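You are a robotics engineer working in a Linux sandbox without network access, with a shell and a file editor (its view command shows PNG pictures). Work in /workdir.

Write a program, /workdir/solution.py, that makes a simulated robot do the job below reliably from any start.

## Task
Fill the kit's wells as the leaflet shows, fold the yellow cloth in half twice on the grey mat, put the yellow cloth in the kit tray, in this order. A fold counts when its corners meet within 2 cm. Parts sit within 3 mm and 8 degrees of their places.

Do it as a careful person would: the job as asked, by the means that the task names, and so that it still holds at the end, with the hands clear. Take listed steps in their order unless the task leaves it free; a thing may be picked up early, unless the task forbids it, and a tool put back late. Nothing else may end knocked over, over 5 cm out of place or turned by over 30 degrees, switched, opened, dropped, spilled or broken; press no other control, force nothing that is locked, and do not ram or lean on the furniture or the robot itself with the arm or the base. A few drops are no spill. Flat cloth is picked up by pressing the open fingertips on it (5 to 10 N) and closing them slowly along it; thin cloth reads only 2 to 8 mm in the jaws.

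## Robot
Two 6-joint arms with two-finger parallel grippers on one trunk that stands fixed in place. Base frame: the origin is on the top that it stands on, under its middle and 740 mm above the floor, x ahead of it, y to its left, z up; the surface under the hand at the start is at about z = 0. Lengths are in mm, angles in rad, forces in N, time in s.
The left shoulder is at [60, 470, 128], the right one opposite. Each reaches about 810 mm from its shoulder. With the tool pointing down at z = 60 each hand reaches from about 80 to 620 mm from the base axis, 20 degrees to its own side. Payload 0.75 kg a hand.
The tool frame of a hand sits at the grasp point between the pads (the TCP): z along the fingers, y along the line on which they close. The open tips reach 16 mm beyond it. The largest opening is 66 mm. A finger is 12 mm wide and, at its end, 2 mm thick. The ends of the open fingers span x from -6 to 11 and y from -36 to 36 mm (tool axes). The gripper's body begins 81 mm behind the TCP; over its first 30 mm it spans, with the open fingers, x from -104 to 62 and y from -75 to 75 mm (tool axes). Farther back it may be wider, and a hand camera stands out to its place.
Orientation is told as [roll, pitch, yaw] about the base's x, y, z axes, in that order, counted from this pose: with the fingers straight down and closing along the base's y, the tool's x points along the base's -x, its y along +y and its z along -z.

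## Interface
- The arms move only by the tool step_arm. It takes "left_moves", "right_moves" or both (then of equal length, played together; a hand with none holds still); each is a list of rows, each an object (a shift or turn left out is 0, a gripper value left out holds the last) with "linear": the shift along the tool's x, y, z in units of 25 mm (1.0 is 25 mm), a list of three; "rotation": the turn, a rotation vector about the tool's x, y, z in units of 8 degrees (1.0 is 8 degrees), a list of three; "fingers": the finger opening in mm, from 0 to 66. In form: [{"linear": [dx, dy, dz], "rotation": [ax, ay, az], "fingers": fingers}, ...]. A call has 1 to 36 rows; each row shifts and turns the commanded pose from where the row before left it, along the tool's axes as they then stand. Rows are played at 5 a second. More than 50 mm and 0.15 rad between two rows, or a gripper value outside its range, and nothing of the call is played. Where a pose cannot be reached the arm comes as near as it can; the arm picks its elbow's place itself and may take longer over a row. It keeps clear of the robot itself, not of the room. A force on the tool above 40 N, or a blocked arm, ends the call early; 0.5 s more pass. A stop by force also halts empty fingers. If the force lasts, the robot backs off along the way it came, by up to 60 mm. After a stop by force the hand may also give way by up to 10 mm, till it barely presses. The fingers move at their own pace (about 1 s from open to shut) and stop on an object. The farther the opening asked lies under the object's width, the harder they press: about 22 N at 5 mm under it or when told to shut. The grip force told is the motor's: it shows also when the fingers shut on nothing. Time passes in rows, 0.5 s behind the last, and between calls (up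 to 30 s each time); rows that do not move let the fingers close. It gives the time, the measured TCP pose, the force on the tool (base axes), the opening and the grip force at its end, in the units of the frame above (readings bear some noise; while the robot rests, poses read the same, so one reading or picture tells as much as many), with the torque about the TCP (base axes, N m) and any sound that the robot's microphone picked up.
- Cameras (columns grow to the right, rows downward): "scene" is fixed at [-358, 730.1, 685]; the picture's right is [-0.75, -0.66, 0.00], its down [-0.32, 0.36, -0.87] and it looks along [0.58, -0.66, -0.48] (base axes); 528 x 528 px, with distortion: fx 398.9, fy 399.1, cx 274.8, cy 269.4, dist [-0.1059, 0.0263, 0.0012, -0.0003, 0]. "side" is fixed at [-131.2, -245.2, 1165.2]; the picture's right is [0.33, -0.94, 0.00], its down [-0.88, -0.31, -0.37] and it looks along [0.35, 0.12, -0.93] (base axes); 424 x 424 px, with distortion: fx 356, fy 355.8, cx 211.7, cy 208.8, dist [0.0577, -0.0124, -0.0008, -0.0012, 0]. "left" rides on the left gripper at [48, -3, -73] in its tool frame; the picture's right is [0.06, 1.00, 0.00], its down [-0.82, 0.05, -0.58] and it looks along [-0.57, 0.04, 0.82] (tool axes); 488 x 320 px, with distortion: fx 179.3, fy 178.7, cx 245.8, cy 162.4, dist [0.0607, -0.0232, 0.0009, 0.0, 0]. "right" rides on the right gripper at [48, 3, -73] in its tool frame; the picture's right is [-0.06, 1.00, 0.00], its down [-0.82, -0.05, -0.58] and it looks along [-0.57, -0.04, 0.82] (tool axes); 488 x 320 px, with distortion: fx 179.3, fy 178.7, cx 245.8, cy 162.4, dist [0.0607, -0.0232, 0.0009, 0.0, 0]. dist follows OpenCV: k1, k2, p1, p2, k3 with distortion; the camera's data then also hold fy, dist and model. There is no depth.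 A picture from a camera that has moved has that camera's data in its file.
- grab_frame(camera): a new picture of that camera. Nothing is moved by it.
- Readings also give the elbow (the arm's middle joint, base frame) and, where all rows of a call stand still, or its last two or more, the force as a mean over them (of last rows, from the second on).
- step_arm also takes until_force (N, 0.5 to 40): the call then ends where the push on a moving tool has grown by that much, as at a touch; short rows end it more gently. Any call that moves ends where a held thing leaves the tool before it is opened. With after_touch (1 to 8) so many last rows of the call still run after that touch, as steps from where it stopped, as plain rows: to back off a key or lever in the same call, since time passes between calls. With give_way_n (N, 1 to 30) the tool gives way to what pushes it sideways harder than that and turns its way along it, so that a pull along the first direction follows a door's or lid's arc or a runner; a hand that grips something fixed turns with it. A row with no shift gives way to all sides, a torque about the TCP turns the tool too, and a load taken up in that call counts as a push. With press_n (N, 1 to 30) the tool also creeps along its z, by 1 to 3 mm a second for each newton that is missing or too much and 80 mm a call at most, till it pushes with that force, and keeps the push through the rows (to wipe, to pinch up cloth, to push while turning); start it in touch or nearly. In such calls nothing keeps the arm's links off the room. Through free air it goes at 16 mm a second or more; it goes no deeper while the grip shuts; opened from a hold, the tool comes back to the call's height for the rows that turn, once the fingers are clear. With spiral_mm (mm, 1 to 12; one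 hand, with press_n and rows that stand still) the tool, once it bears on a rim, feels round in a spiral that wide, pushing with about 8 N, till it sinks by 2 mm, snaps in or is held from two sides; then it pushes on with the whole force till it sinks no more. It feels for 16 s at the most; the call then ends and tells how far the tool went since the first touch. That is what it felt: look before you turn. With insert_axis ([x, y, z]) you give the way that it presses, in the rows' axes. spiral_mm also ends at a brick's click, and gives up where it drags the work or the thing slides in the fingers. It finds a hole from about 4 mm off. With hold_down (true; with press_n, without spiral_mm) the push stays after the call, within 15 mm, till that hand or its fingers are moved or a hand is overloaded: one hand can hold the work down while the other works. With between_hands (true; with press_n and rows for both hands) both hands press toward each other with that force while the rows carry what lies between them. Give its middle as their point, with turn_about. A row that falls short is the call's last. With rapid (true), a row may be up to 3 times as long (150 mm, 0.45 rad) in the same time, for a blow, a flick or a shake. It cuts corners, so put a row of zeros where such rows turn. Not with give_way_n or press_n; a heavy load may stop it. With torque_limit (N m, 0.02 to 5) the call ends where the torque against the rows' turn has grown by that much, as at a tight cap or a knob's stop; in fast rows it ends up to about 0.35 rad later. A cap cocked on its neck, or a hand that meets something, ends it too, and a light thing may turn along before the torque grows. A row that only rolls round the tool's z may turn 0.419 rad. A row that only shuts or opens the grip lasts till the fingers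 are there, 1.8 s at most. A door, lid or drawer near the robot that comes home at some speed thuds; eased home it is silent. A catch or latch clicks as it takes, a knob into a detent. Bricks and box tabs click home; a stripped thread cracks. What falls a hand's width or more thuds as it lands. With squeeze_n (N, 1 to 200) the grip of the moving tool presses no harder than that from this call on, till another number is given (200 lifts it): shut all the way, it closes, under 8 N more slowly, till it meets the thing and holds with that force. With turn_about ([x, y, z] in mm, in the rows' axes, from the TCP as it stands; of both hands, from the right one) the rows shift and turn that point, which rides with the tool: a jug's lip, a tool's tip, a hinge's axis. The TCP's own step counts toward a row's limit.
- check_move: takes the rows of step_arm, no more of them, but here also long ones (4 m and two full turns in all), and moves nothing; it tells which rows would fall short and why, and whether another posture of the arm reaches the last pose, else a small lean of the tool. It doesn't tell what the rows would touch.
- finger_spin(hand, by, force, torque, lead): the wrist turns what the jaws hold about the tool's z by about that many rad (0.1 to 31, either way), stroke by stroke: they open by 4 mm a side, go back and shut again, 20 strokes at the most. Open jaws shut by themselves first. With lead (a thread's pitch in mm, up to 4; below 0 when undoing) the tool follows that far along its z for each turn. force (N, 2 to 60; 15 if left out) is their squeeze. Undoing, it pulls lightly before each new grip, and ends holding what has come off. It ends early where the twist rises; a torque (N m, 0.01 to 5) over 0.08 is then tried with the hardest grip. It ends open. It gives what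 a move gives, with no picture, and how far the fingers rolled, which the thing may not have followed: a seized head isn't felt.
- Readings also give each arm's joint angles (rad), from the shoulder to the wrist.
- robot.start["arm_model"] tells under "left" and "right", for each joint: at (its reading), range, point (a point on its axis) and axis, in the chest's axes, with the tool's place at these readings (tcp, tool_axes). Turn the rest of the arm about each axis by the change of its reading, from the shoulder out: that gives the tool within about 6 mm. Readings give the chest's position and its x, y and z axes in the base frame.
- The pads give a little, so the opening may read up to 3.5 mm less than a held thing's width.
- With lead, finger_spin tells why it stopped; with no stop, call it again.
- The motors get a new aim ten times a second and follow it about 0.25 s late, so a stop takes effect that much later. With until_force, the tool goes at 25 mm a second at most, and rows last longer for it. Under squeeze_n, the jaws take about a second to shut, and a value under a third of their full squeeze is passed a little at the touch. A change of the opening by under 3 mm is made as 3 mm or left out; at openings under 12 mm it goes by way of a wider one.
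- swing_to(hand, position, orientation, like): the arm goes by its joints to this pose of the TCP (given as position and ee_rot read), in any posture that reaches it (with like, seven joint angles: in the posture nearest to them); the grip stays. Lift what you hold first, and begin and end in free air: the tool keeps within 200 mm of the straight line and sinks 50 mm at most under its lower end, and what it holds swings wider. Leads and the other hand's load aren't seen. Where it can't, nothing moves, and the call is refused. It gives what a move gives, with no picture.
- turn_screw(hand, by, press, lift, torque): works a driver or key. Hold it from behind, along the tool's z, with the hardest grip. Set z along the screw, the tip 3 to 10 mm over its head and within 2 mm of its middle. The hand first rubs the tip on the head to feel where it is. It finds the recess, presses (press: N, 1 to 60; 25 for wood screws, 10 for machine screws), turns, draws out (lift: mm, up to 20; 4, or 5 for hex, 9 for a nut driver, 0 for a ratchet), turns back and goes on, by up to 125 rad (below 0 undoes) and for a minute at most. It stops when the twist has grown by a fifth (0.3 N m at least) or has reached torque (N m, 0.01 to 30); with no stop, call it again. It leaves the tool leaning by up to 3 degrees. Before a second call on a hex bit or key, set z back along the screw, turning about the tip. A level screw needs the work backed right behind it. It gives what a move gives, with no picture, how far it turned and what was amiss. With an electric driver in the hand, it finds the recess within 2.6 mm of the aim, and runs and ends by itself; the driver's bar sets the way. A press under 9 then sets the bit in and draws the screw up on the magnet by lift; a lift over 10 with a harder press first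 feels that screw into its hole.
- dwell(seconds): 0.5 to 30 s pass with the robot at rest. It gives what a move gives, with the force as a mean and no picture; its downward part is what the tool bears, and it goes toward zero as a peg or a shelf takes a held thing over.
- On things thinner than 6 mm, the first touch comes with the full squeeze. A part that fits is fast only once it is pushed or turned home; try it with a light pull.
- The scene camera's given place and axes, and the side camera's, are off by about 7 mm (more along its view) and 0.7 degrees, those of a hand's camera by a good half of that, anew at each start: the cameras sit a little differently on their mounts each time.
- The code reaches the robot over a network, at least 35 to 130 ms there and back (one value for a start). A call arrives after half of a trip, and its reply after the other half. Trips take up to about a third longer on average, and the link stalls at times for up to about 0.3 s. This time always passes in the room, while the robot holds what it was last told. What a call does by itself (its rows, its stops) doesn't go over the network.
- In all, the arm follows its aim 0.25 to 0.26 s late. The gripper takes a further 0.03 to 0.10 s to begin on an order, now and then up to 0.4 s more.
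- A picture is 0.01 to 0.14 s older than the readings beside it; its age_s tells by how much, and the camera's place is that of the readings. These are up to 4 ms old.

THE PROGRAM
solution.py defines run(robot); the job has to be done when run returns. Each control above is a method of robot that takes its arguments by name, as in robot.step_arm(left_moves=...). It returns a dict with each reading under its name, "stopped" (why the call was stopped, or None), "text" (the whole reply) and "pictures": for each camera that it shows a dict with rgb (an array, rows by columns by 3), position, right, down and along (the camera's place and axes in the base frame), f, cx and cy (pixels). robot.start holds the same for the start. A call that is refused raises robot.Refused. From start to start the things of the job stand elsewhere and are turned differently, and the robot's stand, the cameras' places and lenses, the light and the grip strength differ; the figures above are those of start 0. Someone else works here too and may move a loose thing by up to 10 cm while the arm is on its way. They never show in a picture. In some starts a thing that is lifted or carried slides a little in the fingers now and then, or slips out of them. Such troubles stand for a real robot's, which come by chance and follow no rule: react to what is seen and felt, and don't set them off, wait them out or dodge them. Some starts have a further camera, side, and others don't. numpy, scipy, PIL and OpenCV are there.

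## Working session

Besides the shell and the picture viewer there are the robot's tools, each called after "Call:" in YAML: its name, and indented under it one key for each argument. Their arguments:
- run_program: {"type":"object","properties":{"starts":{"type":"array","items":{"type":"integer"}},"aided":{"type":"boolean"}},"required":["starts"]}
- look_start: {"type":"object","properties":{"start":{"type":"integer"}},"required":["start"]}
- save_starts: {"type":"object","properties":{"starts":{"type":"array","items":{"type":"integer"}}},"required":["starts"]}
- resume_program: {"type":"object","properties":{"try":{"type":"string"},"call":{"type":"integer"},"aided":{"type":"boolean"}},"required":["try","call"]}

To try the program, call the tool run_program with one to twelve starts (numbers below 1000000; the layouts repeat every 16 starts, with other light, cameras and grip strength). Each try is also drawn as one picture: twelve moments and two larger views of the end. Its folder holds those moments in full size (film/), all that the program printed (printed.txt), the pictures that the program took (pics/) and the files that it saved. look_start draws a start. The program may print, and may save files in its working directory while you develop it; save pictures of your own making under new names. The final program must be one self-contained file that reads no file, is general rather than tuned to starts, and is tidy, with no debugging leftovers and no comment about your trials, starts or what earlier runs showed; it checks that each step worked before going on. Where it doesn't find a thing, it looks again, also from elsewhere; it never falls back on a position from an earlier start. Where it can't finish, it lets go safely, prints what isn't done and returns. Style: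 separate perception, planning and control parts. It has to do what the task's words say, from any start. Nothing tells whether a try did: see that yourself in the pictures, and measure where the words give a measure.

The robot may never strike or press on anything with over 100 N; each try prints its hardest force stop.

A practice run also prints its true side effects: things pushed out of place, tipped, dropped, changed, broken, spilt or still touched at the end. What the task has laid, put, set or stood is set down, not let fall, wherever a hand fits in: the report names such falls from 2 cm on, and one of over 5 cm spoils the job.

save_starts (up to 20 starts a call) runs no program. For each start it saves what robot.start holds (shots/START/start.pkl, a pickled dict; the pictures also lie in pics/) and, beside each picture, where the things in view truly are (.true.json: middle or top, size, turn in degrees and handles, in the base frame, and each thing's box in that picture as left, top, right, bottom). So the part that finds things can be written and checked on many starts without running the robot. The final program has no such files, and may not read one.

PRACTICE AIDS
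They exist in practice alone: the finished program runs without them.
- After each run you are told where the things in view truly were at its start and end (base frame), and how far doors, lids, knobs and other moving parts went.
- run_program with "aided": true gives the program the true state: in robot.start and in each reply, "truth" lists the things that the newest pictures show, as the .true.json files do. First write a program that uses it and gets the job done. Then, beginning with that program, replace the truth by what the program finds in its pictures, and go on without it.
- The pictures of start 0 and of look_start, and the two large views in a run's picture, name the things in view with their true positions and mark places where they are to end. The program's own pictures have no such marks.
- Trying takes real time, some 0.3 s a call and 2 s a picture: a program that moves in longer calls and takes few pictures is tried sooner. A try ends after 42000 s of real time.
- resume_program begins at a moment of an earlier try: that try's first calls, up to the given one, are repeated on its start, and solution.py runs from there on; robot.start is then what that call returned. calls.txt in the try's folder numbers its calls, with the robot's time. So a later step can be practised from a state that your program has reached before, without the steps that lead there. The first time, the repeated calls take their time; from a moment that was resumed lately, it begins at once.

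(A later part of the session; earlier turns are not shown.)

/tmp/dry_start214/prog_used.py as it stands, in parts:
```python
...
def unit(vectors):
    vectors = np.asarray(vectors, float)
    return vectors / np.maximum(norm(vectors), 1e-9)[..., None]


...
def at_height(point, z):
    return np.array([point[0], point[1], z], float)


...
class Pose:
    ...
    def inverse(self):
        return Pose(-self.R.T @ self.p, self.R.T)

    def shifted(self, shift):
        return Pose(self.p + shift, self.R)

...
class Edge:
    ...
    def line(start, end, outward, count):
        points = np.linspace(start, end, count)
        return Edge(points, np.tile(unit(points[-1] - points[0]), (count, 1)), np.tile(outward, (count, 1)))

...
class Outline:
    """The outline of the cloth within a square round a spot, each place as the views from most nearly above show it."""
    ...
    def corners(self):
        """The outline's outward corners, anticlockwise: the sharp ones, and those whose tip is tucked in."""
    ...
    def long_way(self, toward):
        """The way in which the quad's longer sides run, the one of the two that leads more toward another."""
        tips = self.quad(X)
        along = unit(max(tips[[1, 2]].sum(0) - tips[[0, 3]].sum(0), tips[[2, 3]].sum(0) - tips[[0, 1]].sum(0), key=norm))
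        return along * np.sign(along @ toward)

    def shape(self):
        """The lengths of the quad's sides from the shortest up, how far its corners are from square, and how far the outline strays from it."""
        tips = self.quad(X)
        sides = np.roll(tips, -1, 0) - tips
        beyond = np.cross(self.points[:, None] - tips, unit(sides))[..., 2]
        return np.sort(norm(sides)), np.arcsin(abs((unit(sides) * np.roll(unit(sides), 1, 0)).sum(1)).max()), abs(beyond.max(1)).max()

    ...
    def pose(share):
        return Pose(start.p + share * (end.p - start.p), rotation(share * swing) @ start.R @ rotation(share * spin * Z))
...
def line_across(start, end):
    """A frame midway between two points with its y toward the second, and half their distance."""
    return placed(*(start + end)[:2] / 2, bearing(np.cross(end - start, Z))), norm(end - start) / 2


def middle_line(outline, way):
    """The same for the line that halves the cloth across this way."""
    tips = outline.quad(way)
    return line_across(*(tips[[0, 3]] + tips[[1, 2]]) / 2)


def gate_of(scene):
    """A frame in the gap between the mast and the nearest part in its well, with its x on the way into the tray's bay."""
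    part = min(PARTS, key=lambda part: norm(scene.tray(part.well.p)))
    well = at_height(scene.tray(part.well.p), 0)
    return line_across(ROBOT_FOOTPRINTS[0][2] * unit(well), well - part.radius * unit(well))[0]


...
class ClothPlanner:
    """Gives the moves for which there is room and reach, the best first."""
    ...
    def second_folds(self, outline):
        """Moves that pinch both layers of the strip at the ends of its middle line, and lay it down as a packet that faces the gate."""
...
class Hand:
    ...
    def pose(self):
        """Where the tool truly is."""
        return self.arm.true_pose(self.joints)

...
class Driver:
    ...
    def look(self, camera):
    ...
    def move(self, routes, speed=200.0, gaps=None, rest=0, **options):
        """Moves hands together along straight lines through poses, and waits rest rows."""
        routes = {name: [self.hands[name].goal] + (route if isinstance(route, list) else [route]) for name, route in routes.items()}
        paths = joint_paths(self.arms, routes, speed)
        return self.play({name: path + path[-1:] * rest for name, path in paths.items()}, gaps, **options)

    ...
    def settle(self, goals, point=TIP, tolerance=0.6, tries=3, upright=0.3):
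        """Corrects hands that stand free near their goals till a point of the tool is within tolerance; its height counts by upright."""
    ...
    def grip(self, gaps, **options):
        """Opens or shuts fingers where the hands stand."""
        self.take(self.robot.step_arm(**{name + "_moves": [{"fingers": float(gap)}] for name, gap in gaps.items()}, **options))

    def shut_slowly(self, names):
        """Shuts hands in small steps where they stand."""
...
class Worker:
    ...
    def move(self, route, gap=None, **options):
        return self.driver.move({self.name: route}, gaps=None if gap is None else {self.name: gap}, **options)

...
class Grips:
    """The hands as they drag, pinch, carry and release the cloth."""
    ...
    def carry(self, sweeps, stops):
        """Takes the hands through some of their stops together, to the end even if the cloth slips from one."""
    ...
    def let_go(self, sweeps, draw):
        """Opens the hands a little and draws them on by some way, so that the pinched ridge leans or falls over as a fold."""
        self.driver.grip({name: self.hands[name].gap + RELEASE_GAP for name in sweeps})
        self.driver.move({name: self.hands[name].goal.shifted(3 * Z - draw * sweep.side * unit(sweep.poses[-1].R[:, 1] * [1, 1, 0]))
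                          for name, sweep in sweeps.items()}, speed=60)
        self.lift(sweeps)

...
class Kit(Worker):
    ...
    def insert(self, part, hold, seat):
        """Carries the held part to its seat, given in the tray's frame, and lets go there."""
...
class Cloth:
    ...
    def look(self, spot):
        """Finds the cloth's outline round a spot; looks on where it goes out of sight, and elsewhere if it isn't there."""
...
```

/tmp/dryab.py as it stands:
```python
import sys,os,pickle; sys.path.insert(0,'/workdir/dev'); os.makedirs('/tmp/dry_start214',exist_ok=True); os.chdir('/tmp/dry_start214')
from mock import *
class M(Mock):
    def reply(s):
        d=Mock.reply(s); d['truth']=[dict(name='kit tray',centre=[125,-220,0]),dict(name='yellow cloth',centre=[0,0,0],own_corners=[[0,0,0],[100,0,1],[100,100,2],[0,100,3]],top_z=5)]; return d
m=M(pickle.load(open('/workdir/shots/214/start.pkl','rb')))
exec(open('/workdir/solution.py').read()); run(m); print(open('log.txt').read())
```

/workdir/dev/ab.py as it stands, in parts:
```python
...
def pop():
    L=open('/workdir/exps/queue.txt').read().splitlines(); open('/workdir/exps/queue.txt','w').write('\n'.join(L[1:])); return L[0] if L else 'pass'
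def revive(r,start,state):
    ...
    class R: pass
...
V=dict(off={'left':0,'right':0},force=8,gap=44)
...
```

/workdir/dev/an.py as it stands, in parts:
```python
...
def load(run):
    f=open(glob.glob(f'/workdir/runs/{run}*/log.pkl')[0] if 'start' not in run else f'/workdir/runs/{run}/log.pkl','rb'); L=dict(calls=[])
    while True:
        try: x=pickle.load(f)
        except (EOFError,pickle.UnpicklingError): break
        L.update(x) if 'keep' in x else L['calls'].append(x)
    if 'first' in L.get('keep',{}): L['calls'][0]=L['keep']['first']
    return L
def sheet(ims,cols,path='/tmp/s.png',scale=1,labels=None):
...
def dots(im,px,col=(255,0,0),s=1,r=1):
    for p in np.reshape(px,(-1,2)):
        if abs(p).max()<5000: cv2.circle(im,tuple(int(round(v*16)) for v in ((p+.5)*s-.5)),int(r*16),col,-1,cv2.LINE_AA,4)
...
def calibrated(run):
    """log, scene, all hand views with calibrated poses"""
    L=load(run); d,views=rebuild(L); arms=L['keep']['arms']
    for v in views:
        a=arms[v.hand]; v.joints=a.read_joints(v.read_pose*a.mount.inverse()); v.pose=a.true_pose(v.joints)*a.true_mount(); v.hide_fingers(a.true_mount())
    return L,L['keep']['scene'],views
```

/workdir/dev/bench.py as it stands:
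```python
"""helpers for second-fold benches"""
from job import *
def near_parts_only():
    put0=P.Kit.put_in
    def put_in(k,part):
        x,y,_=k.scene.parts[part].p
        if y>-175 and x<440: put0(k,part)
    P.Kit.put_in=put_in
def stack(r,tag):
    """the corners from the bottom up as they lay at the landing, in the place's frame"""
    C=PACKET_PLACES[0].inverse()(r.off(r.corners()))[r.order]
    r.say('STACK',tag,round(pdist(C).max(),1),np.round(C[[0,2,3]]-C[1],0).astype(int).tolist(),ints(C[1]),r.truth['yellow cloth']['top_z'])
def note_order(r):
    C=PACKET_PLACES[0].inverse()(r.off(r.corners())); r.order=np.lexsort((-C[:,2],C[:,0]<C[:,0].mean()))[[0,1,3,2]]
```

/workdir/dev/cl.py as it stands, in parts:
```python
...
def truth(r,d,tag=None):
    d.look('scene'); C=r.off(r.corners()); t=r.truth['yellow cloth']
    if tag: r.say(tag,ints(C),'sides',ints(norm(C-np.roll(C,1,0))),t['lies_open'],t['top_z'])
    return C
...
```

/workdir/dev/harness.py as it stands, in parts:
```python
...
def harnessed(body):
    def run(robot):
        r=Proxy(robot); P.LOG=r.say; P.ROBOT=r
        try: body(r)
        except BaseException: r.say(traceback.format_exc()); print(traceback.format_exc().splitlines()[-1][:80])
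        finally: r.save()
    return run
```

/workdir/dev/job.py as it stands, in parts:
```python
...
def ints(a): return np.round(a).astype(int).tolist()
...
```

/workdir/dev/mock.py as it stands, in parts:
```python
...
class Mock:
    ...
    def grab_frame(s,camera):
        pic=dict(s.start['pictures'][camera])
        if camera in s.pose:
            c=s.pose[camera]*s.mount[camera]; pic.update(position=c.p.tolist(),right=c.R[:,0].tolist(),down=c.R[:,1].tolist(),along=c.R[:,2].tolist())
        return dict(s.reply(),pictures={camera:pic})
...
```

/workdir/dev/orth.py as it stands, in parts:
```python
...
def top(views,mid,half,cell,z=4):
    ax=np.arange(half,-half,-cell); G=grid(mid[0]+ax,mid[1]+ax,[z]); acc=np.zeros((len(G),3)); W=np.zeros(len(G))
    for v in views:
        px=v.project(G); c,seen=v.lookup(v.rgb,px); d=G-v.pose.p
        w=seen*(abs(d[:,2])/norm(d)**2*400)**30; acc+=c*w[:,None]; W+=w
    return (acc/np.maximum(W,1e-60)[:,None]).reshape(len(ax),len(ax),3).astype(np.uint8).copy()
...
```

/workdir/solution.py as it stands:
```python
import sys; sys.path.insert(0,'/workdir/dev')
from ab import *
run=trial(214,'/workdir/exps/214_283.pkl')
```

```bash
cd /workdir; for d in $(ls runs | grep start214 | tail -4); do echo $d; cat runs/$d/log.txt | grep -v before; done
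```

```text
049_start214
[0 457s] VARIANT P.ARCH_HEIGHTS['right']=31
[9 468s] touch r [-0.4 -0.2  0.7]
[11 476s] pinched r 9N gap 4.6
[13 479s] tent [[116, -85, 5], [117, -88, 1], [-122, -84, 2], [-119, -86, 3]] [[1, -58, 53], [2, 56, 23]] [61.9, 4.6] 36.0
[18 483s] tent down [[116, -85, 5], [117, -88, 1], [-122, -84, 2], [-119, -86, 3]] [[-1, -58, 13], [2, 56, 23]] [61.9, 4.6] 37.0
[19 487s] pinched l 0N gap 4.6 r 0N gap 4.6
[21 487s] second fold pinch [[111, -85, 5], [113, -87, 1], [-121, -84, 2], [-118, -86, 3]] [[0, -58, 13], [2, 57, 24]] [4.6, 4.6] 37.0
[23 491s] second fold hang [[-232, -70, 32], [-250, -66, 32], [-254, -65, 28], [-255, -67, 38]] [[-227, -49, 155], [-189, 56, 153]] [4.5, 4.3] 171.0
[27 497s] second fold land [[-100, -94, 1], [-110, -91, 4], [-117, -90, 5], [-112, -90, 7]] [[1, -53, 9], [1, 59, 8]] [4.5, 4.3] 32.0
[31 502s] second fold left [[-98, -95, 1], [-108, -94, 4], [-115, -92, 5], [-112, -91, 7]] [[15, -58, 76], [17, 58, 77]] [17.6, 17.4] 16.0
[31 502s] STACK P.ARCH_HEIGHTS['right']=31 17.5 [[14, -4, -6], [3, -3, -3], [-3, -1, -2]] [-112, -91, 7] 16.0
[33 502s] real 481
050_start214
[0 457s] VARIANT P.ARCH_INSETS['left']=29
[11 470s] touch r [ 3.4 -2.3  6.6]
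[13 478s] awaits [0.6]
[14 480s] awaits [0.6]
[15 481s] awaits [0.6]
[16 482s] pinched r 3N gap 0.6
[16 482s] Traceback (most recent call last):
  File "/workdir/dev/harness.py", line 29, in run
    try: body(r)
         ~~~~^^^
  File "/workdir/dev/ab.py", line 39, in body
    g.lay(move); stack(r,variant)
    ~~~~~^^^^^^
  File "/workdir/dev/prog.py", line 2027, in lay
    self.pinch_in_turn(move.sweeps, move.force)
    ~~~~~~~~~~~~~~~~~~^^^^^^^^^^^^^^^^^^^^^^^^^
  File "/workdir/dev/prog.py", line 2068, in pinch_in_turn
    self.pinch({"right": right}, force)
    ~~~~~~~~~~^^^^^^^^^^^^^^^^^^^^^^^^^
  File "/workdir/dev/prog.py", line 2047, in pinch
    self.check_hold(sweeps)
    ~~~~~~~~~~~~~~~^^^^^^^^
  File "/workdir/dev/prog.py", line 2091, in check_hold
    raise Hindered("a hand has missed the cloth")
prog.Hindered: a hand has missed the cloth

[16 482s] real 141
051_start214
[0 457s] VARIANT P.ARCH_HEIGHTS['left']=18
[9 468s] touch r [1.  0.3 0.3]
[11 473s] pinched r 8N gap 3.4
[13 476s] tent [[116, -86, 5], [117, -88, 1], [-122, -85, 2], [-120, -86, 3]] [[0, -58, 58], [2, 55, 16]] [61.9, 3.4] 35.0
[16 477s] tent down [[116, -86, 5], [117, -88, 1], [-122, -84, 2], [-120, -86, 3]] [[0, -57, 18], [2, 55, 16]] [61.9, 3.4] 35.0
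[17 481s] pinched l 2N gap 4.6 r -2N gap 3.4
[19 481s] second fold pinch [[113, -86, 5], [114, -89, 1], [-119, -84, 2], [-117, -86, 3]] [[0, -57, 17], [2, 56, 16]] [4.6, 3.4] 35.0
[21 485s] second fold hang [[-235, -65, 28], [-251, -59, 25], [-252, -57, 22], [-254, -60, 30]] [[-227, -49, 155], [-187, 54, 153]] [4.5, 3.3] 172.0
[25 492s] second fold land [[-114, -84, 1], [-124, -80, 5], [-127, -81, 7], [-123, -83, 8]] [[1, -52, 11], [0, 59, 10]] [5.2, 3.4] 28.0
[29 498s] second fold left [[-103, -92, 1], [-113, -88, 5], [-115, -90, 7], [-112, -90, 8]] [[18, -62, 75], [16, 58, 76]] [18.1, 16.5] 15.0
[29 498s] STACK P.ARCH_HEIGHTS['left']=18 13.5 [[9, -2, -7], [0, 2, -3], [-3, 0, -1]] [-112, -90, 8] 15.0
[31 498s] real 262
052_start214
[0 457s] VARIANT V['gap']=57
[12 470s] touch r [-0.1 -1.2  2. ]
[14 476s] pinched r 9N gap 3.1
[16 479s] tent [[120, -82, 5], [121, -86, 1], [-126, -67, 2], [-124, -70, 3]] [[1, -58, 52], [1, 57, 16]] [61.9, 3.1] 38.0
[19 480s] tent down [[120, -82, 5], [121, -86, 1], [-126, -67, 2], [-124, -70, 3]] [[0, -57, 12], [1, 57, 16]] [61.9, 3.1] 38.0
[20 494s] pinched l 2N gap 4.2 r -1N gap 3.1
[22 494s] second fold pinch [[112, -86, 5], [113, -89, 1], [-122, -69, 2], [-121, -70, 3]] [[-1, -58, 10], [1, 58, 18]] [4.2, 3.1] 40.0
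[24 498s] second fold hang [[-226, -69, 37], [-250, -67, 34], [-242, -55, 25], [-243, -55, 38]] [[-228, -48, 155], [-189, 56, 154]] [4.2, 3.1] 181.0
[28 505s] second fold land [[-91, -98, 1], [-101, -94, 8], [-121, -74, 3], [-116, -76, 5]] [[0, -53, 10], [0, 58, 10]] [3.8, 3.4] 37.0
[32 510s] second fold left [[-83, -98, 1], [-93, -93, 8], [-112, -74, 3], [-110, -73, 5]] [[17, -62, 78], [18, 58, 74]] [16.6, 16.5] 21.0
[32 510s] STACK V['gap']=57 37.9 [[-10, 5, 7], [-29, 24, 2], [-27, 24, 4]] [-83, -98, 1] 21.0
[34 510s] real 293
```

```bash
cd /workdir; cat >> dev/ab.py <<'E'
def arch(start,state,order=(0,1,2,3)):
    """from the raised arch on"""
    def body(r):
        variant=pop(); exec(variant,globals()); r.say('VARIANT',variant)
        d,scene,o=revive(r,start,state); g=Grips(d,scene); place=PACKET_PLACES[0]; line,half=middle_line(o,o.long_way(gate_of(scene).R[:,0]))
        sw=next(ClothPlanner(d.arms,scene).second_folds(o)).sweeps; L=sw['left']
        L.poses[1]=L.poses[1].shifted(line.R@[V['off']['left'],V.get('inset',0),V.get('up',0)]); L.poses[2:]=[p.shifted(V.get('inset',0)*unit(R(TIP)-p(TIP))) for p,R in zip(L.poses[2:],sw['right'].poses[2:])]
        f0=line_across(*(sw[n].poses[1](TIP) for n in ('left','right')))[0]
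        def log(tag,f=place):
            r.grab_frame(camera='scene'); C=f.inverse()(r.off(r.corners()))[list(order)]
            r.say(tag,round(pdist(C).max(),1),'T1-B1',ints(C[0]-C[1]),ints(C),[ints(f.inverse()(d.hands[n].pose(TIP))) for n in sorted(sw)],[d.hands[n].gap for n in sorted(sw)],r.truth['yellow cloth']['top_z'])
        d.move({'left':L.poses[1]},speed=50,gaps={'left':V.get('open',62)}); d.settle({'left':L.poses[1]},tolerance=1.5,tries=2,upright=1)
        if V.get('fast'): d.grip({'left':0})
        else: d.shut_slowly(['left'])
        log('pinch',f0)
        g.carry(sw,slice(1,4)); log('hang'); g.carry(sw,slice(4,None)); d.settle({n:s.poses[-1] for n,s in sw.items()},tolerance=1.5,tries=2,upright=1); log('land')
        g.let_go(sw,V.get('draw',14)); log('left'); d.look('left')
    return harnessed(body)
E
cat > exps/053.py <<'E'
import sys; sys.path.insert(0,'/workdir/dev')
from ab import *
run=arch(214,'/workdir/exps/214_283.pkl')
E
cp exps/053.py solution.py; echo "V['up']=8; V['inset']=5" > exps/queue.txt; python3 /tmp/dryab.py; cat > exps/queue.txt <<'E'
V['up']=8
V['up']=5
V['up']=11
V['up']=6; V['inset']=11
E
```

```text
[0 0s] VARIANT V['up']=8; V['inset']=5
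[10 15s] pinch 141.4 T1-B1 [60, -80, -1] [[214, -143, 0], [154, -63, 1], [74, -122, 2], [133, -203, 3]] [[6, -51, 25], [375, 417, 301]] [5.0, 66.0] 5
[13 25s] hang 141.4 T1-B1 [62, -78, -1] [[160, -109, 0], [98, -30, 1], [20, -93, 2], [82, -171, 3]] [[-227, -43, 159], [-192, 55, 170]] [5.0, 66.0] 5
[17 32s] land 141.4 T1-B1 [62, -78, -1] [[160, -109, 0], [98, -30, 1], [20, -93, 2], [82, -171, 3]] [[7, -47, 13], [-1, 54, 17]] [5.0, 66.0] 5
[21 36s] left 141.4 T1-B1 [62, -78, -1] [[160, -109, 0], [98, -30, 1], [20, -93, 2], [82, -171, 3]] [[21, -48, 93], [11, 54, 95]] [18.0, 79.0] 5
[22 36s] real 2
```

Call:
resume_program:
  try: "047_start214"
  call: 296
  aided: true

```text
start 214: the program ran to its end; ended at 510 s after 18 calls; force stops 0; side effects: none; picture: runs/053_start214/film.png
truly, at the start (base frame, mm): swab tube middle [247.0, -26.0, 42.0], turned 55.0 degrees; air blower middle [333.0, -232.0, 49.0], turned -8.0 degrees; dust brush middle [361.0, -5.0, 35.0], turned 151.0 degrees; spray bottle middle [268.0, -422.0, 51.0], turned -173.0 degrees; putty jar middle [376.0, -393.0, 23.0], turned -88.0 degrees; yellow cloth middle [208.0, 52.0, 21.0], its own corners [[151.0, 126.0, 6.0], [201.0, 50.0, 1.0], [159.0, 36.0, 39.0], [279.0, 141.0, 1.0]], 26% lying open; grey mat top [272.0, -70.0, 0.0], turned -90.0 degrees; kit tray top [93.0, -220.0, 4.0], turned -90.0 degrees; scrap tray middle [237.0, 685.0, 12.0], turned -90.0 degrees; leaflet middle [436.0, 860.0, 133.0], turned -90.0 degrees; parts board middle [107.0, 700.0, 7.0], turned -90.0 degrees; kit tray middle [125.0, -220.0, 15.0], turned -90.0 degrees
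truly, at the end (base frame, mm): swab tube middle [226.0, -278.0, 46.0], turned 40.0 degrees; air blower middle [226.0, -230.0, 53.0], turned 8.0 degrees; dust brush middle [225.0, -319.0, 39.0], turned 120.0 degrees; spray bottle middle [227.0, -122.0, 55.0], turned -128.0 degrees; putty jar middle [226.0, -173.0, 27.0], turned -42.0 degrees; yellow cloth middle [217.0, 109.0, 4.0], its own corners [[197.0, 201.0, 1.0], [210.0, 207.0, 4.0], [212.0, 211.0, 6.0], [208.0, 208.0, 7.0]], 27% lying open; grey mat top [272.0, -70.0, 0.0], turned -90.0 degrees; kit tray top [93.0, -220.0, 4.0], turned -90.0 degrees; kit tray middle [125.0, -220.0, 15.0], turned -90.0 degrees; leaflet middle [526.0, -70.0, 133.0], turned -90.0 degrees
```

Call:
resume_program:
  try: "047_start214"
  call: 296
  aided: true

```text
start 214: the program ran to its end; ended at 512 s after 18 calls; force stops 0; side effects: none; picture: runs/054_start214/film.png
truly, at the start (base frame, mm): swab tube middle [247.0, -26.0, 42.0], turned 55.0 degrees; air blower middle [333.0, -232.0, 49.0], turned -8.0 degrees; dust brush middle [361.0, -5.0, 35.0], turned 151.0 degrees; spray bottle middle [268.0, -422.0, 51.0], turned -173.0 degrees; putty jar middle [376.0, -393.0, 23.0], turned -88.0 degrees; yellow cloth middle [208.0, 52.0, 21.0], its own corners [[151.0, 126.0, 6.0], [201.0, 50.0, 1.0], [159.0, 36.0, 39.0], [279.0, 141.0, 1.0]], 26% lying open; grey mat top [272.0, -70.0, 0.0], turned -90.0 degrees; kit tray top [93.0, -220.0, 4.0], turned -90.0 degrees; scrap tray middle [237.0, 685.0, 12.0], turned -90.0 degrees; leaflet middle [436.0, 860.0, 133.0], turned -90.0 degrees; parts board middle [107.0, 700.0, 7.0], turned -90.0 degrees; kit tray middle [125.0, -220.0, 15.0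], turned -90.0 degrees
truly, at the end (base frame, mm): swab tube middle [226.0, -278.0, 46.0], turned 40.0 degrees; air blower middle [226.0, -230.0, 53.0], turned 8.0 degrees; dust brush middle [225.0, -319.0, 39.0], turned 120.0 degrees; spray bottle middle [227.0, -122.0, 55.0], turned -128.0 degrees; putty jar middle [226.0, -173.0, 27.0], turned -42.0 degrees; yellow cloth middle [203.0, 103.0, 4.0], its own corners [[180.0, 195.0, 1.0], [188.0, 200.0, 5.0], [189.0, 202.0, 7.0], [186.0, 201.0, 8.0]], 27% lying open; grey mat top [272.0, -70.0, 0.0], turned -90.0 degrees; kit tray top [93.0, -220.0, 4.0], turned -90.0 degrees; kit tray middle [125.0, -220.0, 15.0], turned -90.0 degrees; leaflet middle [526.0, -70.0, 133.0], turned -90.0 degrees
```

Call:
resume_program:
  try: "047_start214"
  call: 296
  aided: true

```text
start 214: the program ran to its end; ended at 503 s after 19 calls; force stops 0; side effects: none; picture: runs/055_start214/film.png
truly, at the start (base frame, mm): swab tube middle [247.0, -26.0, 42.0], turned 55.0 degrees; air blower middle [333.0, -232.0, 49.0], turned -8.0 degrees; dust brush middle [361.0, -5.0, 35.0], turned 151.0 degrees; spray bottle middle [268.0, -422.0, 51.0], turned -173.0 degrees; putty jar middle [376.0, -393.0, 23.0], turned -88.0 degrees; yellow cloth middle [208.0, 52.0, 21.0], its own corners [[151.0, 126.0, 6.0], [201.0, 50.0, 1.0], [159.0, 36.0, 39.0], [279.0, 141.0, 1.0]], 26% lying open; grey mat top [272.0, -70.0, 0.0], turned -90.0 degrees; kit tray top [93.0, -220.0, 4.0], turned -90.0 degrees; scrap tray middle [237.0, 685.0, 12.0], turned -90.0 degrees; leaflet middle [436.0, 860.0, 133.0], turned -90.0 degrees; parts board middle [107.0, 700.0, 7.0], turned -90.0 degrees; kit tray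 middle [125.0, -220.0, 15.0], turned -90.0 degrees
truly, at the end (base frame, mm): swab tube middle [226.0, -278.0, 46.0], turned 40.0 degrees; air blower middle [226.0, -230.0, 53.0], turned 8.0 degrees; dust brush middle [225.0, -319.0, 39.0], turned 120.0 degrees; spray bottle middle [227.0, -122.0, 55.0], turned -128.0 degrees; putty jar middle [226.0, -173.0, 27.0], turned -42.0 degrees; yellow cloth middle [213.0, 105.0, 5.0], its own corners [[194.0, 195.0, 1.0], [209.0, 203.0, 3.0], [208.0, 206.0, 5.0], [204.0, 205.0, 6.0]], 27% lying open; grey mat top [272.0, -70.0, 0.0], turned -90.0 degrees; kit tray top [93.0, -220.0, 4.0], turned -90.0 degrees; kit tray middle [125.0, -220.0, 15.0], turned -90.0 degrees; leaflet middle [526.0, -70.0, 133.0], turned -90.0 degrees
```

Call:
resume_program:
  try: "047_start214"
  call: 296
  aided: true

```text
start 214: the program ran to its end; ended at 502 s after 18 calls; force stops 0; side effects: none; picture: runs/056_start214/film.png
truly, at the start (base frame, mm): swab tube middle [247.0, -26.0, 42.0], turned 55.0 degrees; air blower middle [333.0, -232.0, 49.0], turned -8.0 degrees; dust brush middle [361.0, -5.0, 35.0], turned 151.0 degrees; spray bottle middle [268.0, -422.0, 51.0], turned -173.0 degrees; putty jar middle [376.0, -393.0, 23.0], turned -88.0 degrees; yellow cloth middle [208.0, 52.0, 21.0], its own corners [[151.0, 126.0, 6.0], [201.0, 50.0, 1.0], [159.0, 36.0, 39.0], [279.0, 141.0, 1.0]], 26% lying open; grey mat top [272.0, -70.0, 0.0], turned -90.0 degrees; kit tray top [93.0, -220.0, 4.0], turned -90.0 degrees; scrap tray middle [237.0, 685.0, 12.0], turned -90.0 degrees; leaflet middle [436.0, 860.0, 133.0], turned -90.0 degrees; parts board middle [107.0, 700.0, 7.0], turned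 -90.0 degrees; kit tray middle [125.0, -220.0, 15.0], turned -90.0 degrees
truly, at the end (base frame, mm): swab tube middle [226.0, -278.0, 46.0], turned 40.0 degrees; air blower middle [226.0, -230.0, 53.0], turned 8.0 degrees; dust brush middle [225.0, -319.0, 39.0], turned 120.0 degrees; spray bottle middle [227.0, -122.0, 55.0], turned -128.0 degrees; putty jar middle [226.0, -173.0, 27.0], turned -42.0 degrees; yellow cloth middle [206.0, 105.0, 4.0], its own corners [[183.0, 197.0, 1.0], [192.0, 202.0, 4.0], [192.0, 205.0, 6.0], [192.0, 203.0, 8.0]], 27% lying open; grey mat top [272.0, -70.0, 0.0], turned -90.0 degrees; kit tray top [93.0, -220.0, 4.0], turned -90.0 degrees; kit tray middle [125.0, -220.0, 15.0], turned -90.0 degrees; leaflet middle [526.0, -70.0, 133.0], turned -90.0 degrees
```

```bash
cd /workdir; for d in $(ls runs | grep start214 | tail -4); do echo $d; cat runs/$d/log.txt | grep -v before; done
```

```text
053_start214
[0 476s] VARIANT V['up']=8
[7 495s] pinch 240.7 T1-B1 [-1, 3, 4] [[115, -87, 5], [116, -90, 1], [-124, -83, 2], [-123, -84, 3]] [[-2, -58, 19], [2, 56, 15]] [6.1, 3.3] 33.0
[9 499s] hang 18.7 T1-B1 [15, -5, 3] [[-229, -59, 21], [-244, -54, 18], [-246, -53, 16], [-247, -59, 24]] [[-227, -48, 154], [-188, 56, 152]] [4.6, 3.1] 170.0
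[13 506s] land 18.7 T1-B1 [12, -7, -3] [[-119, -79, 1], [-131, -72, 4], [-137, -74, 6], [-135, -76, 6]] [[0, -53, 9], [-1, 59, 10]] [4.5, 3.4] 23.0
[17 510s] left 18.7 T1-B1 [13, -6, -3] [[-119, -79, 1], [-132, -73, 4], [-137, -74, 6], [-132, -75, 7]] [[15, -61, 77], [15, 60, 77]] [17.6, 16.3] 17.0
[18 510s] real 459
054_start214
[0 476s] VARIANT V['up']=5
[7 495s] pinch 235.1 T1-B1 [-1, 3, 4] [[113, -87, 5], [114, -90, 1], [-121, -84, 2], [-119, -85, 3]] [[-1, -58, 16], [2, 56, 15]] [6.0, 3.3] 33.0
[9 499s] hang 19.3 T1-B1 [16, -4, 1] [[-235, -65, 26], [-250, -61, 25], [-252, -60, 22], [-253, -62, 29]] [[-228, -49, 154], [-188, 56, 152]] [4.8, 3.1] 170.0
[13 506s] land 13.6 T1-B1 [10, -4, -4] [[-115, -83, 1], [-124, -80, 5], [-127, -80, 7], [-125, -81, 8]] [[0, -52, 11], [-2, 57, 10]] [5.5, 3.3] 28.0
[17 512s] left 12.9 T1-B1 [9, -3, -4] [[-104, -89, 1], [-113, -86, 5], [-115, -86, 7], [-113, -88, 8]] [[17, -63, 74], [14, 56, 78]] [18.1, 16.3] 15.0
[18 512s] real 422
055_start214
[0 476s] VARIANT V['up']=11
[8 486s] pinch 242.2 T1-B1 [-1, 3, 4] [[117, -86, 5], [118, -89, 1], [-124, -83, 2], [-122, -84, 3]] [[-1, -58, 22], [2, 56, 15]] [4.5, 3.3] 34.0
[10 490s] hang 18.8 T1-B1 [15, -6, 3] [[-232, -57, 19], [-247, -51, 16], [-249, -50, 15], [-250, -54, 22]] [[-229, -50, 154], [-188, 55, 153]] [4.3, 3.1] 170.0
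[14 498s] land 18.9 T1-B1 [16, -7, -2] [[-123, -70, 1], [-138, -64, 3], [-141, -67, 5], [-138, -69, 6]] [[0, -52, 11], [-1, 56, 11]] [5.0, 3.3] 23.0
[18 503s] left 18.2 T1-B1 [16, -7, -2] [[-113, -78, 1], [-129, -71, 3], [-130, -74, 5], [-127, -76, 6]] [[16, -62, 73], [14, 56, 77]] [17.6, 16.3] 27.0
[19 503s] real 228
056_start214
[0 476s] VARIANT V['up']=6; V['inset']=11
[7 486s] pinch 233.0 T1-B1 [1, 3, 3] [[111, -94, 4], [110, -97, 1], [-121, -89, 2], [-120, -91, 3]] [[-1, -52, 18], [2, 50, 15]] [4.3, 3.3] 33.0
[9 490s] hang 21.3 T1-B1 [17, -4, 1] [[-234, -64, 26], [-251, -60, 25], [-253, -59, 21], [-255, -60, 27]] [[-225, -39, 155], [-188, 54, 152]] [4.2, 3.1] 170.0
[13 497s] land 13.2 T1-B1 [9, -5, -3] [[-118, -82, 1], [-128, -77, 4], [-130, -79, 6], [-129, -79, 8]] [[0, -42, 10], [0, 59, 10]] [4.6, 3.4] 27.0
[17 502s] left 13.0 T1-B1 [10, -4, -3] [[-108, -88, 1], [-117, -84, 4], [-120, -86, 6], [-118, -85, 8]] [[18, -51, 75], [16, 57, 78]] [17.4, 16.3] 15.0
[18 502s] real 455
```

```bash
cd /workdir; for f in runs/039_start*/log.txt; do echo $f; grep -E "tent down|second fold pinch|RESULT second" $f | cut -c1-200; done; cat exps/039*.py | head -30
```

```text
runs/039_start140/log.txt
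[299 462s] tent down [[115, -88, 3], [115, -90, 1], [-122, -84, 1], [-118, -86, 2]] [[1, -59, 12], [2, 58, 18]] [62.1, 3.1]
[302 465s] second fold pinch [[112, -88, 3], [112, -90, 1], [-121, -83, 1], [-118, -85, 2]] [[0, -59, 12], [2, 58, 18]] [4.2, 3.1]
[322 492s] RESULT second fold pairs [3, 5, 6, 11, 16, 17] C [[-86, -100, 1], [-95, -96, 4], [-102, -94, 4], [-99, -94, 6]] 18.0 | seen 25 [148, 152, 152, 155] 1.7 4.9 ok
runs/039_start141/log.txt
[261 387s] tent down [[-118, -84, 3], [119, -89, 7], [120, -89, 6], [-120, -87, 1]] [[0, -58, 15], [1, 57, 18]] [62.0, 3.0]
[264 395s] second fold pinch [[-99, -93, 2], [113, -90, 7], [116, -89, 6], [-117, -86, 1]] [[1, -55, 16], [1, 57, 19]] [4.4, 3.0]
[283 420s] RESULT second fold pairs [3, 7, 13, 14, 19, 19] C [[-114, -89, 6], [-119, -86, 1], [-131, -82, 1], [-132, -81, 4]] 27.0 | seen 26 [147, 151, 151, 163] 3.8 8.6 ok
runs/039_start142/log.txt
[245 350s] tent down [[116, -88, 8], [111, -89, 1], [-122, -85, 5], [-114, -90, 5]] [[0, -58, 12], [2, 56, 19]] [61.5, 3.1]
[248 354s] second fold pinch [[113, -90, 9], [111, -89, 1], [-116, -88, 5], [-105, -93, 3]] [[-1, -58, 13], [2, 56, 20]] [4.4, 3.1]
[268 380s] RESULT second fold pairs [8, 15, 18, 29, 39, 41] C [[-63, -101, 1], [-102, -99, 3], [-104, -106, 6], [-90, -110, 6]] 26.0 | seen 25 [145, 150, 153, 159] 4.1 6.9 ok
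runs/039_start143/log.txt
[251 367s] tent down [[-117, -87, 4], [117, -79, 20], [119, -84, 3], [-120, -85, 3]] [[-1, -58, 15], [0, 57, 20]] [61.7, 3.0]
[254 375s] second fold pinch [[-110, -89, 4], [111, -81, 21], [113, -86, 3], [-116, -86, 3]] [[1, -58, 14], [1, 58, 21]] [4.7, 3.0]
[274 402s] RESULT second fold pairs [7, 8, 12, 12, 15, 17] C [[-95, -99, 13], [-87, -97, 1], [-99, -95, 3], [-101, -95, 10]] 18.0 | seen 25 [146, 150, 151, 154] 2.9 3.5 ok
runs/039_start144/log.txt
[251 366s] tent down [[-125, -79, 5], [119, -84, 14], [127, -83, 3], [-121, -86, 3]] [[0, -57, 13], [3, 57, 20]] [61.5, 4.5]
[254 374s] second fold pinch [[-117, -83, 5], [110, -86, 14], [116, -86, 3], [-117, -87, 3]] [[2, -56, 14], [3, 57, 21]] [4.8, 4.5]
[274 401s] RESULT second fold pairs [3, 7, 7, 13, 16, 18] C [[-117, -90, 8], [-103, -86, 1], [-116, -88, 1], [-120, -90, 7]] 19.0 | seen 24 [144, 149, 150, 151] 4.3 3.9 ok
runs/039_start145/log.txt
[264 398s] tent down [[-125, -80, 5], [125, -76, 6], [135, -71, 4], [-127, -80, 1]] [[2, -57, 16], [0, 55, 19]] [61.9, 2.4]
runs/039_start146/log.txt
[299 427s] tent down [[-120, -85, 3], [118, -84, 8], [119, -87, 5], [-124, -86, 1]] [[0, -58, 12], [-1, 56, 22]] [62.0, 3.2]
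[302 430s] second fold pinch [[-109, -89, 3], [116, -83, 8], [117, -87, 5], [-115, -88, 1]] [[2, -56, 14], [-1, 56, 23]] [3.6, 3.2]
[322 456s] RESULT second fold pairs [7, 7, 7, 10, 11, 16] C [[-90, -100, 6], [-82, -96, 1], [-93, -96, 1], [-97, -102, 3]] 18.0 | seen 25 [145, 152, 153, 153] 2.1 3.0 ok
runs/039_start147/log.txt
[260 382s] tent down [[115, -86, 2], [114, -87, 1], [-124, -84, 4], [-117, -86, 4]] [[-1, -56, 15], [0, 56, 24]] [61.8, 3.9]
[263 386s] second fold pinch [[115, -85, 2], [113, -86, 1], [-118, -87, 3], [-111, -88, 3]] [[1, -58, 15], [0, 56, 25]] [3.9, 3.9]
[283 412s] RESULT second fold pairs [7, 7, 9, 12, 18, 19] C [[-102, -93, 1], [-119, -86, 2], [-120, -93, 5], [-113, -92, 6]] 20.0 | seen 25 [150, 151, 151, 156] 2.0 3.7 ok
runs/039_start148/log.txt
[217 309s] tent down [[-121, -85, 3], [120, -84, 13], [121, -89, 5], [-123, -84, 2]] [[0, -59, 14], [2, 56, 21]] [62.4, 3.2]
[220 319s] second fold pinch [[-119, -84, 3], [111, -87, 13], [113, -89, 5], [-121, -83, 2]] [[-2, -61, 11], [2, 56, 23]] [4.3, 3.2]
[240 346s] RESULT second fold pairs [2, 6, 6, 10, 13, 14] C [[-107, -91, 7], [-96, -91, 1], [-106, -91, 1], [-109, -91, 6]] 19.0 | seen 25 [148, 150, 150, 153] 2.3 2.4 ok
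runs/039_start149/log.txt
[307 434s] tent down [[-121, -87, 2], [124, -84, 7], [124, -85, 4], [-124, -86, 1]] [[0, -57, 16], [1, 57, 21]] [61.9, 4.5]
[310 442s] second fold pinch [[-113, -90, 3], [115, -87, 6], [117, -89, 4], [-117, -88, 1]] [[1, -56, 16], [1, 58, 22]] [5.0, 4.5]
[330 468s] RESULT second fold pairs [5, 11, 11, 12, 21, 21] C [[-97, -97, 1], [-103, -88, 1], [-114, -85, 1], [-115, -86, 6]] 25.0 | seen 27 [148, 153, 160, 162] 4.1 11.4 ok
runs/039_start150/log.txt
[263 386s] tent down [[117, -85, 3], [120, -86, 1], [-122, -84, 2], [-119, -87, 2]] [[0, -58, 13], [2, 56, 19]] [61.9, 4.9]
[266 389s] second fold pinch [[111, -87, 3], [114, -87, 1], [-120, -83, 2], [-117, -87, 2]] [[0, -57, 11], [2, 56, 20]] [4.6, 4.9]
[286 415s] RESULT second fold pairs [3, 7, 10, 11, 18, 20] C [[-100, -96, 1], [-109, -92, 5], [-119, -89, 6], [-116, -90, 7]] 18.0 | seen 26 [150, 151, 152, 157] 1.5 6.6 ok
import sys; sys.path.insert(0,'/workdir/dev')
from job import *
def before(r):
    P.ARCH_HEIGHTS={"right":22,"left":(13,16)[START%2]}; P.PACKET_DRAW=(0,14,24)[START%3]; r.say('ARCH',P.ARCH_HEIGHTS,P.PACKET_DRAW)
def after(r,c,kind):
    if kind=='second fold' and not c.outline.has_folds(2): raise TimeUp
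run=job(520,after,before)
```

```bash
cd /workdir; cat dev/accept.py; cat dev/orth.py | head -60; ls /tmp/*.pkl | head -30
```

```text
import re,glob,sys,ast
import numpy as np
rows={'second fold':[], 'stow':[]}
for run in sys.argv[1:]:
    for f in sorted(glob.glob(f'runs/{run}_start*/log.txt')):
        for l in open(f):
            m=re.search(r"RESULT (second fold|stow) pairs (\[[^]]*\]) C (\[\[.*?\]\]) (\S+) \| seen (\d+) (\[[^]]*\]) (\S+) (\S+) (\w+)",l)
            if m:
                C=np.array(ast.literal_eval(m[3])); d2=np.linalg.norm((C[:,None]-C)[...,:2],axis=-1).max()
                rows[m[1]].append((max(ast.literal_eval(m[2])),round(d2),f.split('/')[1],int(m[5]),ast.literal_eval(m[6]),float(m[7]),float(m[8]),m[9]))
for k,v in rows.items():
    print(k,len(v))
    for r in sorted(v):
        if r[0]<45: print('  ',*r)
import sys; sys.path.insert(0,'/workdir/dev')
from an import *
def top(views,mid,half,cell,z=4):
    ax=np.arange(half,-half,-cell); G=grid(mid[0]+ax,mid[1]+ax,[z]); acc=np.zeros((len(G),3)); W=np.zeros(len(G))
    for v in views:
        px=v.project(G); c,seen=v.lookup(v.rgb,px); d=G-v.pose.p
        w=seen*(abs(d[:,2])/norm(d)**2*400)**30; acc+=c*w[:,None]; W+=w
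    return (acc/np.maximum(W,1e-60)[:,None]).reshape(len(ax),len(ax),3).astype(np.uint8).copy()
def tops(run,pat,half=175,cell=1.0):
    L,sc,vs=calibrated(run); off=L['keep']['off']
    for tag,a,b in L['keep'].get('looks',[]):
        if __import__('re').search(pat,tag):
            t=L['calls'][b-1]['truth']['yellow cloth']; C=off(np.array(t['own_corners'])); mid=off(np.array(t['centre']))
            im=top([v for v in vs if a<=v.index<b],mid,half,cell)
            for k,c in enumerate(C):
                p=((mid+half-c)[[1,0]]/cell).astype(int); cv2.circle(im,tuple(p),3,(255,0,0),1); cv2.putText(im,f'{k}:{c[2]:.0f}',tuple(p+[5,5]),0,0.36,(200,0,0),1)
            yield im,f"{run[9:]} {tag} {b} {t['lies_open']} t{t['top_z']:.0f}"
if __name__=='__main__':
    r=[x for run in sys.argv[5:] for x in tops(run,sys.argv[1],float(sys.argv[3]),float(sys.argv[4]))]
    sheet([x[0] for x in r],int(sys.argv[2]),labels=[x[1] for x in r])
/tmp/D.pkl
/tmp/DD.pkl
/tmp/bench_019.pkl
/tmp/cal_009_start13.pkl
/tmp/cal_009_start2.pkl
/tmp/cal_009_start6.pkl
/tmp/cal_009_start8.pkl
/tmp/cal_010_start0.pkl
/tmp/cal_010_start1.pkl
/tmp/cal_010_start3.pkl
/tmp/cal_010_start4.pkl
/tmp/cal_010_start6.pkl
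/tmp/cal_010_start8.pkl
/tmp/cal_025_start56.pkl
/tmp/cal_025_start57.pkl
/tmp/cal_025_start58.pkl
/tmp/cal_025_start59.pkl
/tmp/cal_025_start60.pkl
/tmp/cal_025_start61.pkl
/tmp/cal_025_start62.pkl
/tmp/cal_025_start63.pkl
/tmp/cal_025_start64.pkl
/tmp/looks.pkl
/tmp/pinches_018.pkl
/tmp/thumbs.pkl
```

```bash
cd /workdir; cat dev/an.py | head -60; cat > dev/packets.py <<'E'
"""outlines of all second folds with their truth -> /tmp/packets.pkl"""
import sys; sys.path.insert(0,'/workdir/dev')
from orth import *
out=[]
for run in sorted(sum((glob.glob(f'/workdir/runs/{r}_start*') for r in sys.argv[1:]),[])):
    run=run.split('/')[-1]
    try: L,sc,vs=calibrated(run)
    except Exception as e: print(run,e); continue
    off=L['keep']['off']
    for tag,a,b in L['keep'].get('looks',[]):
        if tag=='second fold':
            t=L['calls'][b-1]['truth']['yellow cloth']; C=off(np.array(t['own_corners'])); mid=off(np.array(t['centre'])); V=[v for v in vs if a<=v.index<b]
            if pdist(C).max()<45:
                o=Outline(V,sc,at_height(mid,0),400,2); o.mask=o.unseen=None
                out.append((run,C,o,top(V,C.mean(0),40,.4))); print(run,pdist(C).max().round(1),o.shape()[2].round(1),flush=True)
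    del L,vs
pickle.dump(out,open('/tmp/packets.pkl','wb'))
E
time python3 dev/packets.py 039 040 041 042 043 044 | wc -l
```

```text
import sys,pickle,glob
sys.path.insert(0,'/workdir/dev')
import numpy as np, cv2
from prog import *
import prog as P
np.set_printoptions(precision=1,suppress=True,linewidth=200)
def load(run):
    f=open(glob.glob(f'/workdir/runs/{run}*/log.pkl')[0] if 'start' not in run else f'/workdir/runs/{run}/log.pkl','rb'); L=dict(calls=[])
    while True:
        try: x=pickle.load(f)
        except (EOFError,pickle.UnpicklingError): break
        L.update(x) if 'keep' in x else L['calls'].append(x)
    if 'first' in L.get('keep',{}): L['calls'][0]=L['keep']['first']
    return L
def sheet(ims,cols,path='/tmp/s.png',scale=1,labels=None):
    ims=[np.clip(i,0,255).astype(np.uint8) for i in ims]
    ims=[np.dstack([i]*3) if i.ndim==2 else i for i in ims]
    if scale!=1: ims=[cv2.resize(i,None,fx=scale,fy=scale,interpolation=cv2.INTER_CUBIC if scale>1 else cv2.INTER_AREA) for i in ims]
    h=max(i.shape[0] for i in ims); w=max(i.shape[1] for i in ims); rows=-(-len(ims)//cols)
    S=np.zeros((rows*h,cols*w,3),np.uint8)
    for k,i in enumerate(ims):
        i=i.copy()
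        if labels: cv2.putText(i,str(labels[k]),(3,14),0,0.45,(255,0,255),1)
        S[k//cols*h:k//cols*h+i.shape[0],k%cols*w:k%cols*w+i.shape[1]]=i
    cv2.imwrite(path,S[...,::-1])
def dots(im,px,col=(255,0,0),s=1,r=1):
    for p in np.reshape(px,(-1,2)):
        if abs(p).max()<5000: cv2.circle(im,tuple(int(round(v*16)) for v in ((p+.5)*s-.5)),int(r*16),col,-1,cv2.LINE_AA,4)
def big(v,s): return cv2.resize(np.clip(v.rgb,0,255).astype(np.uint8),None,fx=s,fy=s,interpolation=cv2.INTER_CUBIC)
def grabs(L,cam=None):
    return [(i,c) for i,c in enumerate(L['calls']) if c['name']=='grab_frame' and (cam is None or c['kw']['camera']==cam)]
def rebuild(L,upto=None):
    """driver + hand views from a log"""
    class R: start=L['calls'][0]['reply']
    d=Driver(R()); views=[]; mounts={'left':[],'right':[]}
    for i,c in enumerate(L['calls'][:upto]):
        if c['name']=='grab_frame':
            cam=c['kw']['camera']; v=View(c['reply']['pictures'][cam]); v.index=i; v.truth=c['truth']
            if cam in d.hands:
                h=d.hands[cam]; v.hand=cam; v.gap=h.gap; mounts[cam].append(h.read.inverse()*v.read_pose); views.append(v)
        elif 'left_position' in c['reply']: d.take(c['reply'])
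    for n,a in d.arms.items():
        if mounts[n]: a.mount=Pose(np.mean([m.p for m in mounts[n]],0),Rotation.from_matrix([m.R for m in mounts[n]]).mean().as_matrix())
    for v in views: a=d.arms[v.hand]; v.joints=a.read_joints(v.read_pose*a.mount.inverse())
    return d,views
def calibrated(run):
    """log, scene, all hand views with calibrated poses"""
    L=load(run); d,views=rebuild(L); arms=L['keep']['arms']
    for v in views:
        a=arms[v.hand]; v.joints=a.read_joints(v.read_pose*a.mount.inverse()); v.pose=a.true_pose(v.joints)*a.true_mount(); v.hide_fingers(a.true_mount())
    return L,L['keep']['scene'],views
72
real	0m42.396s
user	0m38.230s
sys	0m3.603s
```

```bash
cd /workdir; cat > /tmp/pk.py <<'E'
import sys; sys.path.insert(0,'/workdir/dev')
from an import *
D=pickle.load(open('/tmp/packets.pkl','rb')); D.sort(key=lambda d:pdist(d[1]).max()); ims=[];lab=[]
for run,C,o,im in D:
    mid=C.mean(0); im=cv2.resize(im,None,fx=.85,fy=.85); k=.85/.4
    f=lambda p:((mid+40-p)[...,[1,0]]*k)
    dots(im,f(o.points),(0,0,0),1,.5); 
    for c,col in zip(C[np.argsort(C[:,2])],[(255,0,0),(0,160,0),(0,0,255),(255,0,255)]): dots(im,f(c),col,1,2.2)
    ims.append(im); lab.append(f'{run[1:3]}{run[9:]} {pdist(C).max():.0f} s{o.shape()[2]:.1f}')
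sheet(ims,9,labels=lab)
E
python3 /tmp/pk.py
```

```text
(no output)
```

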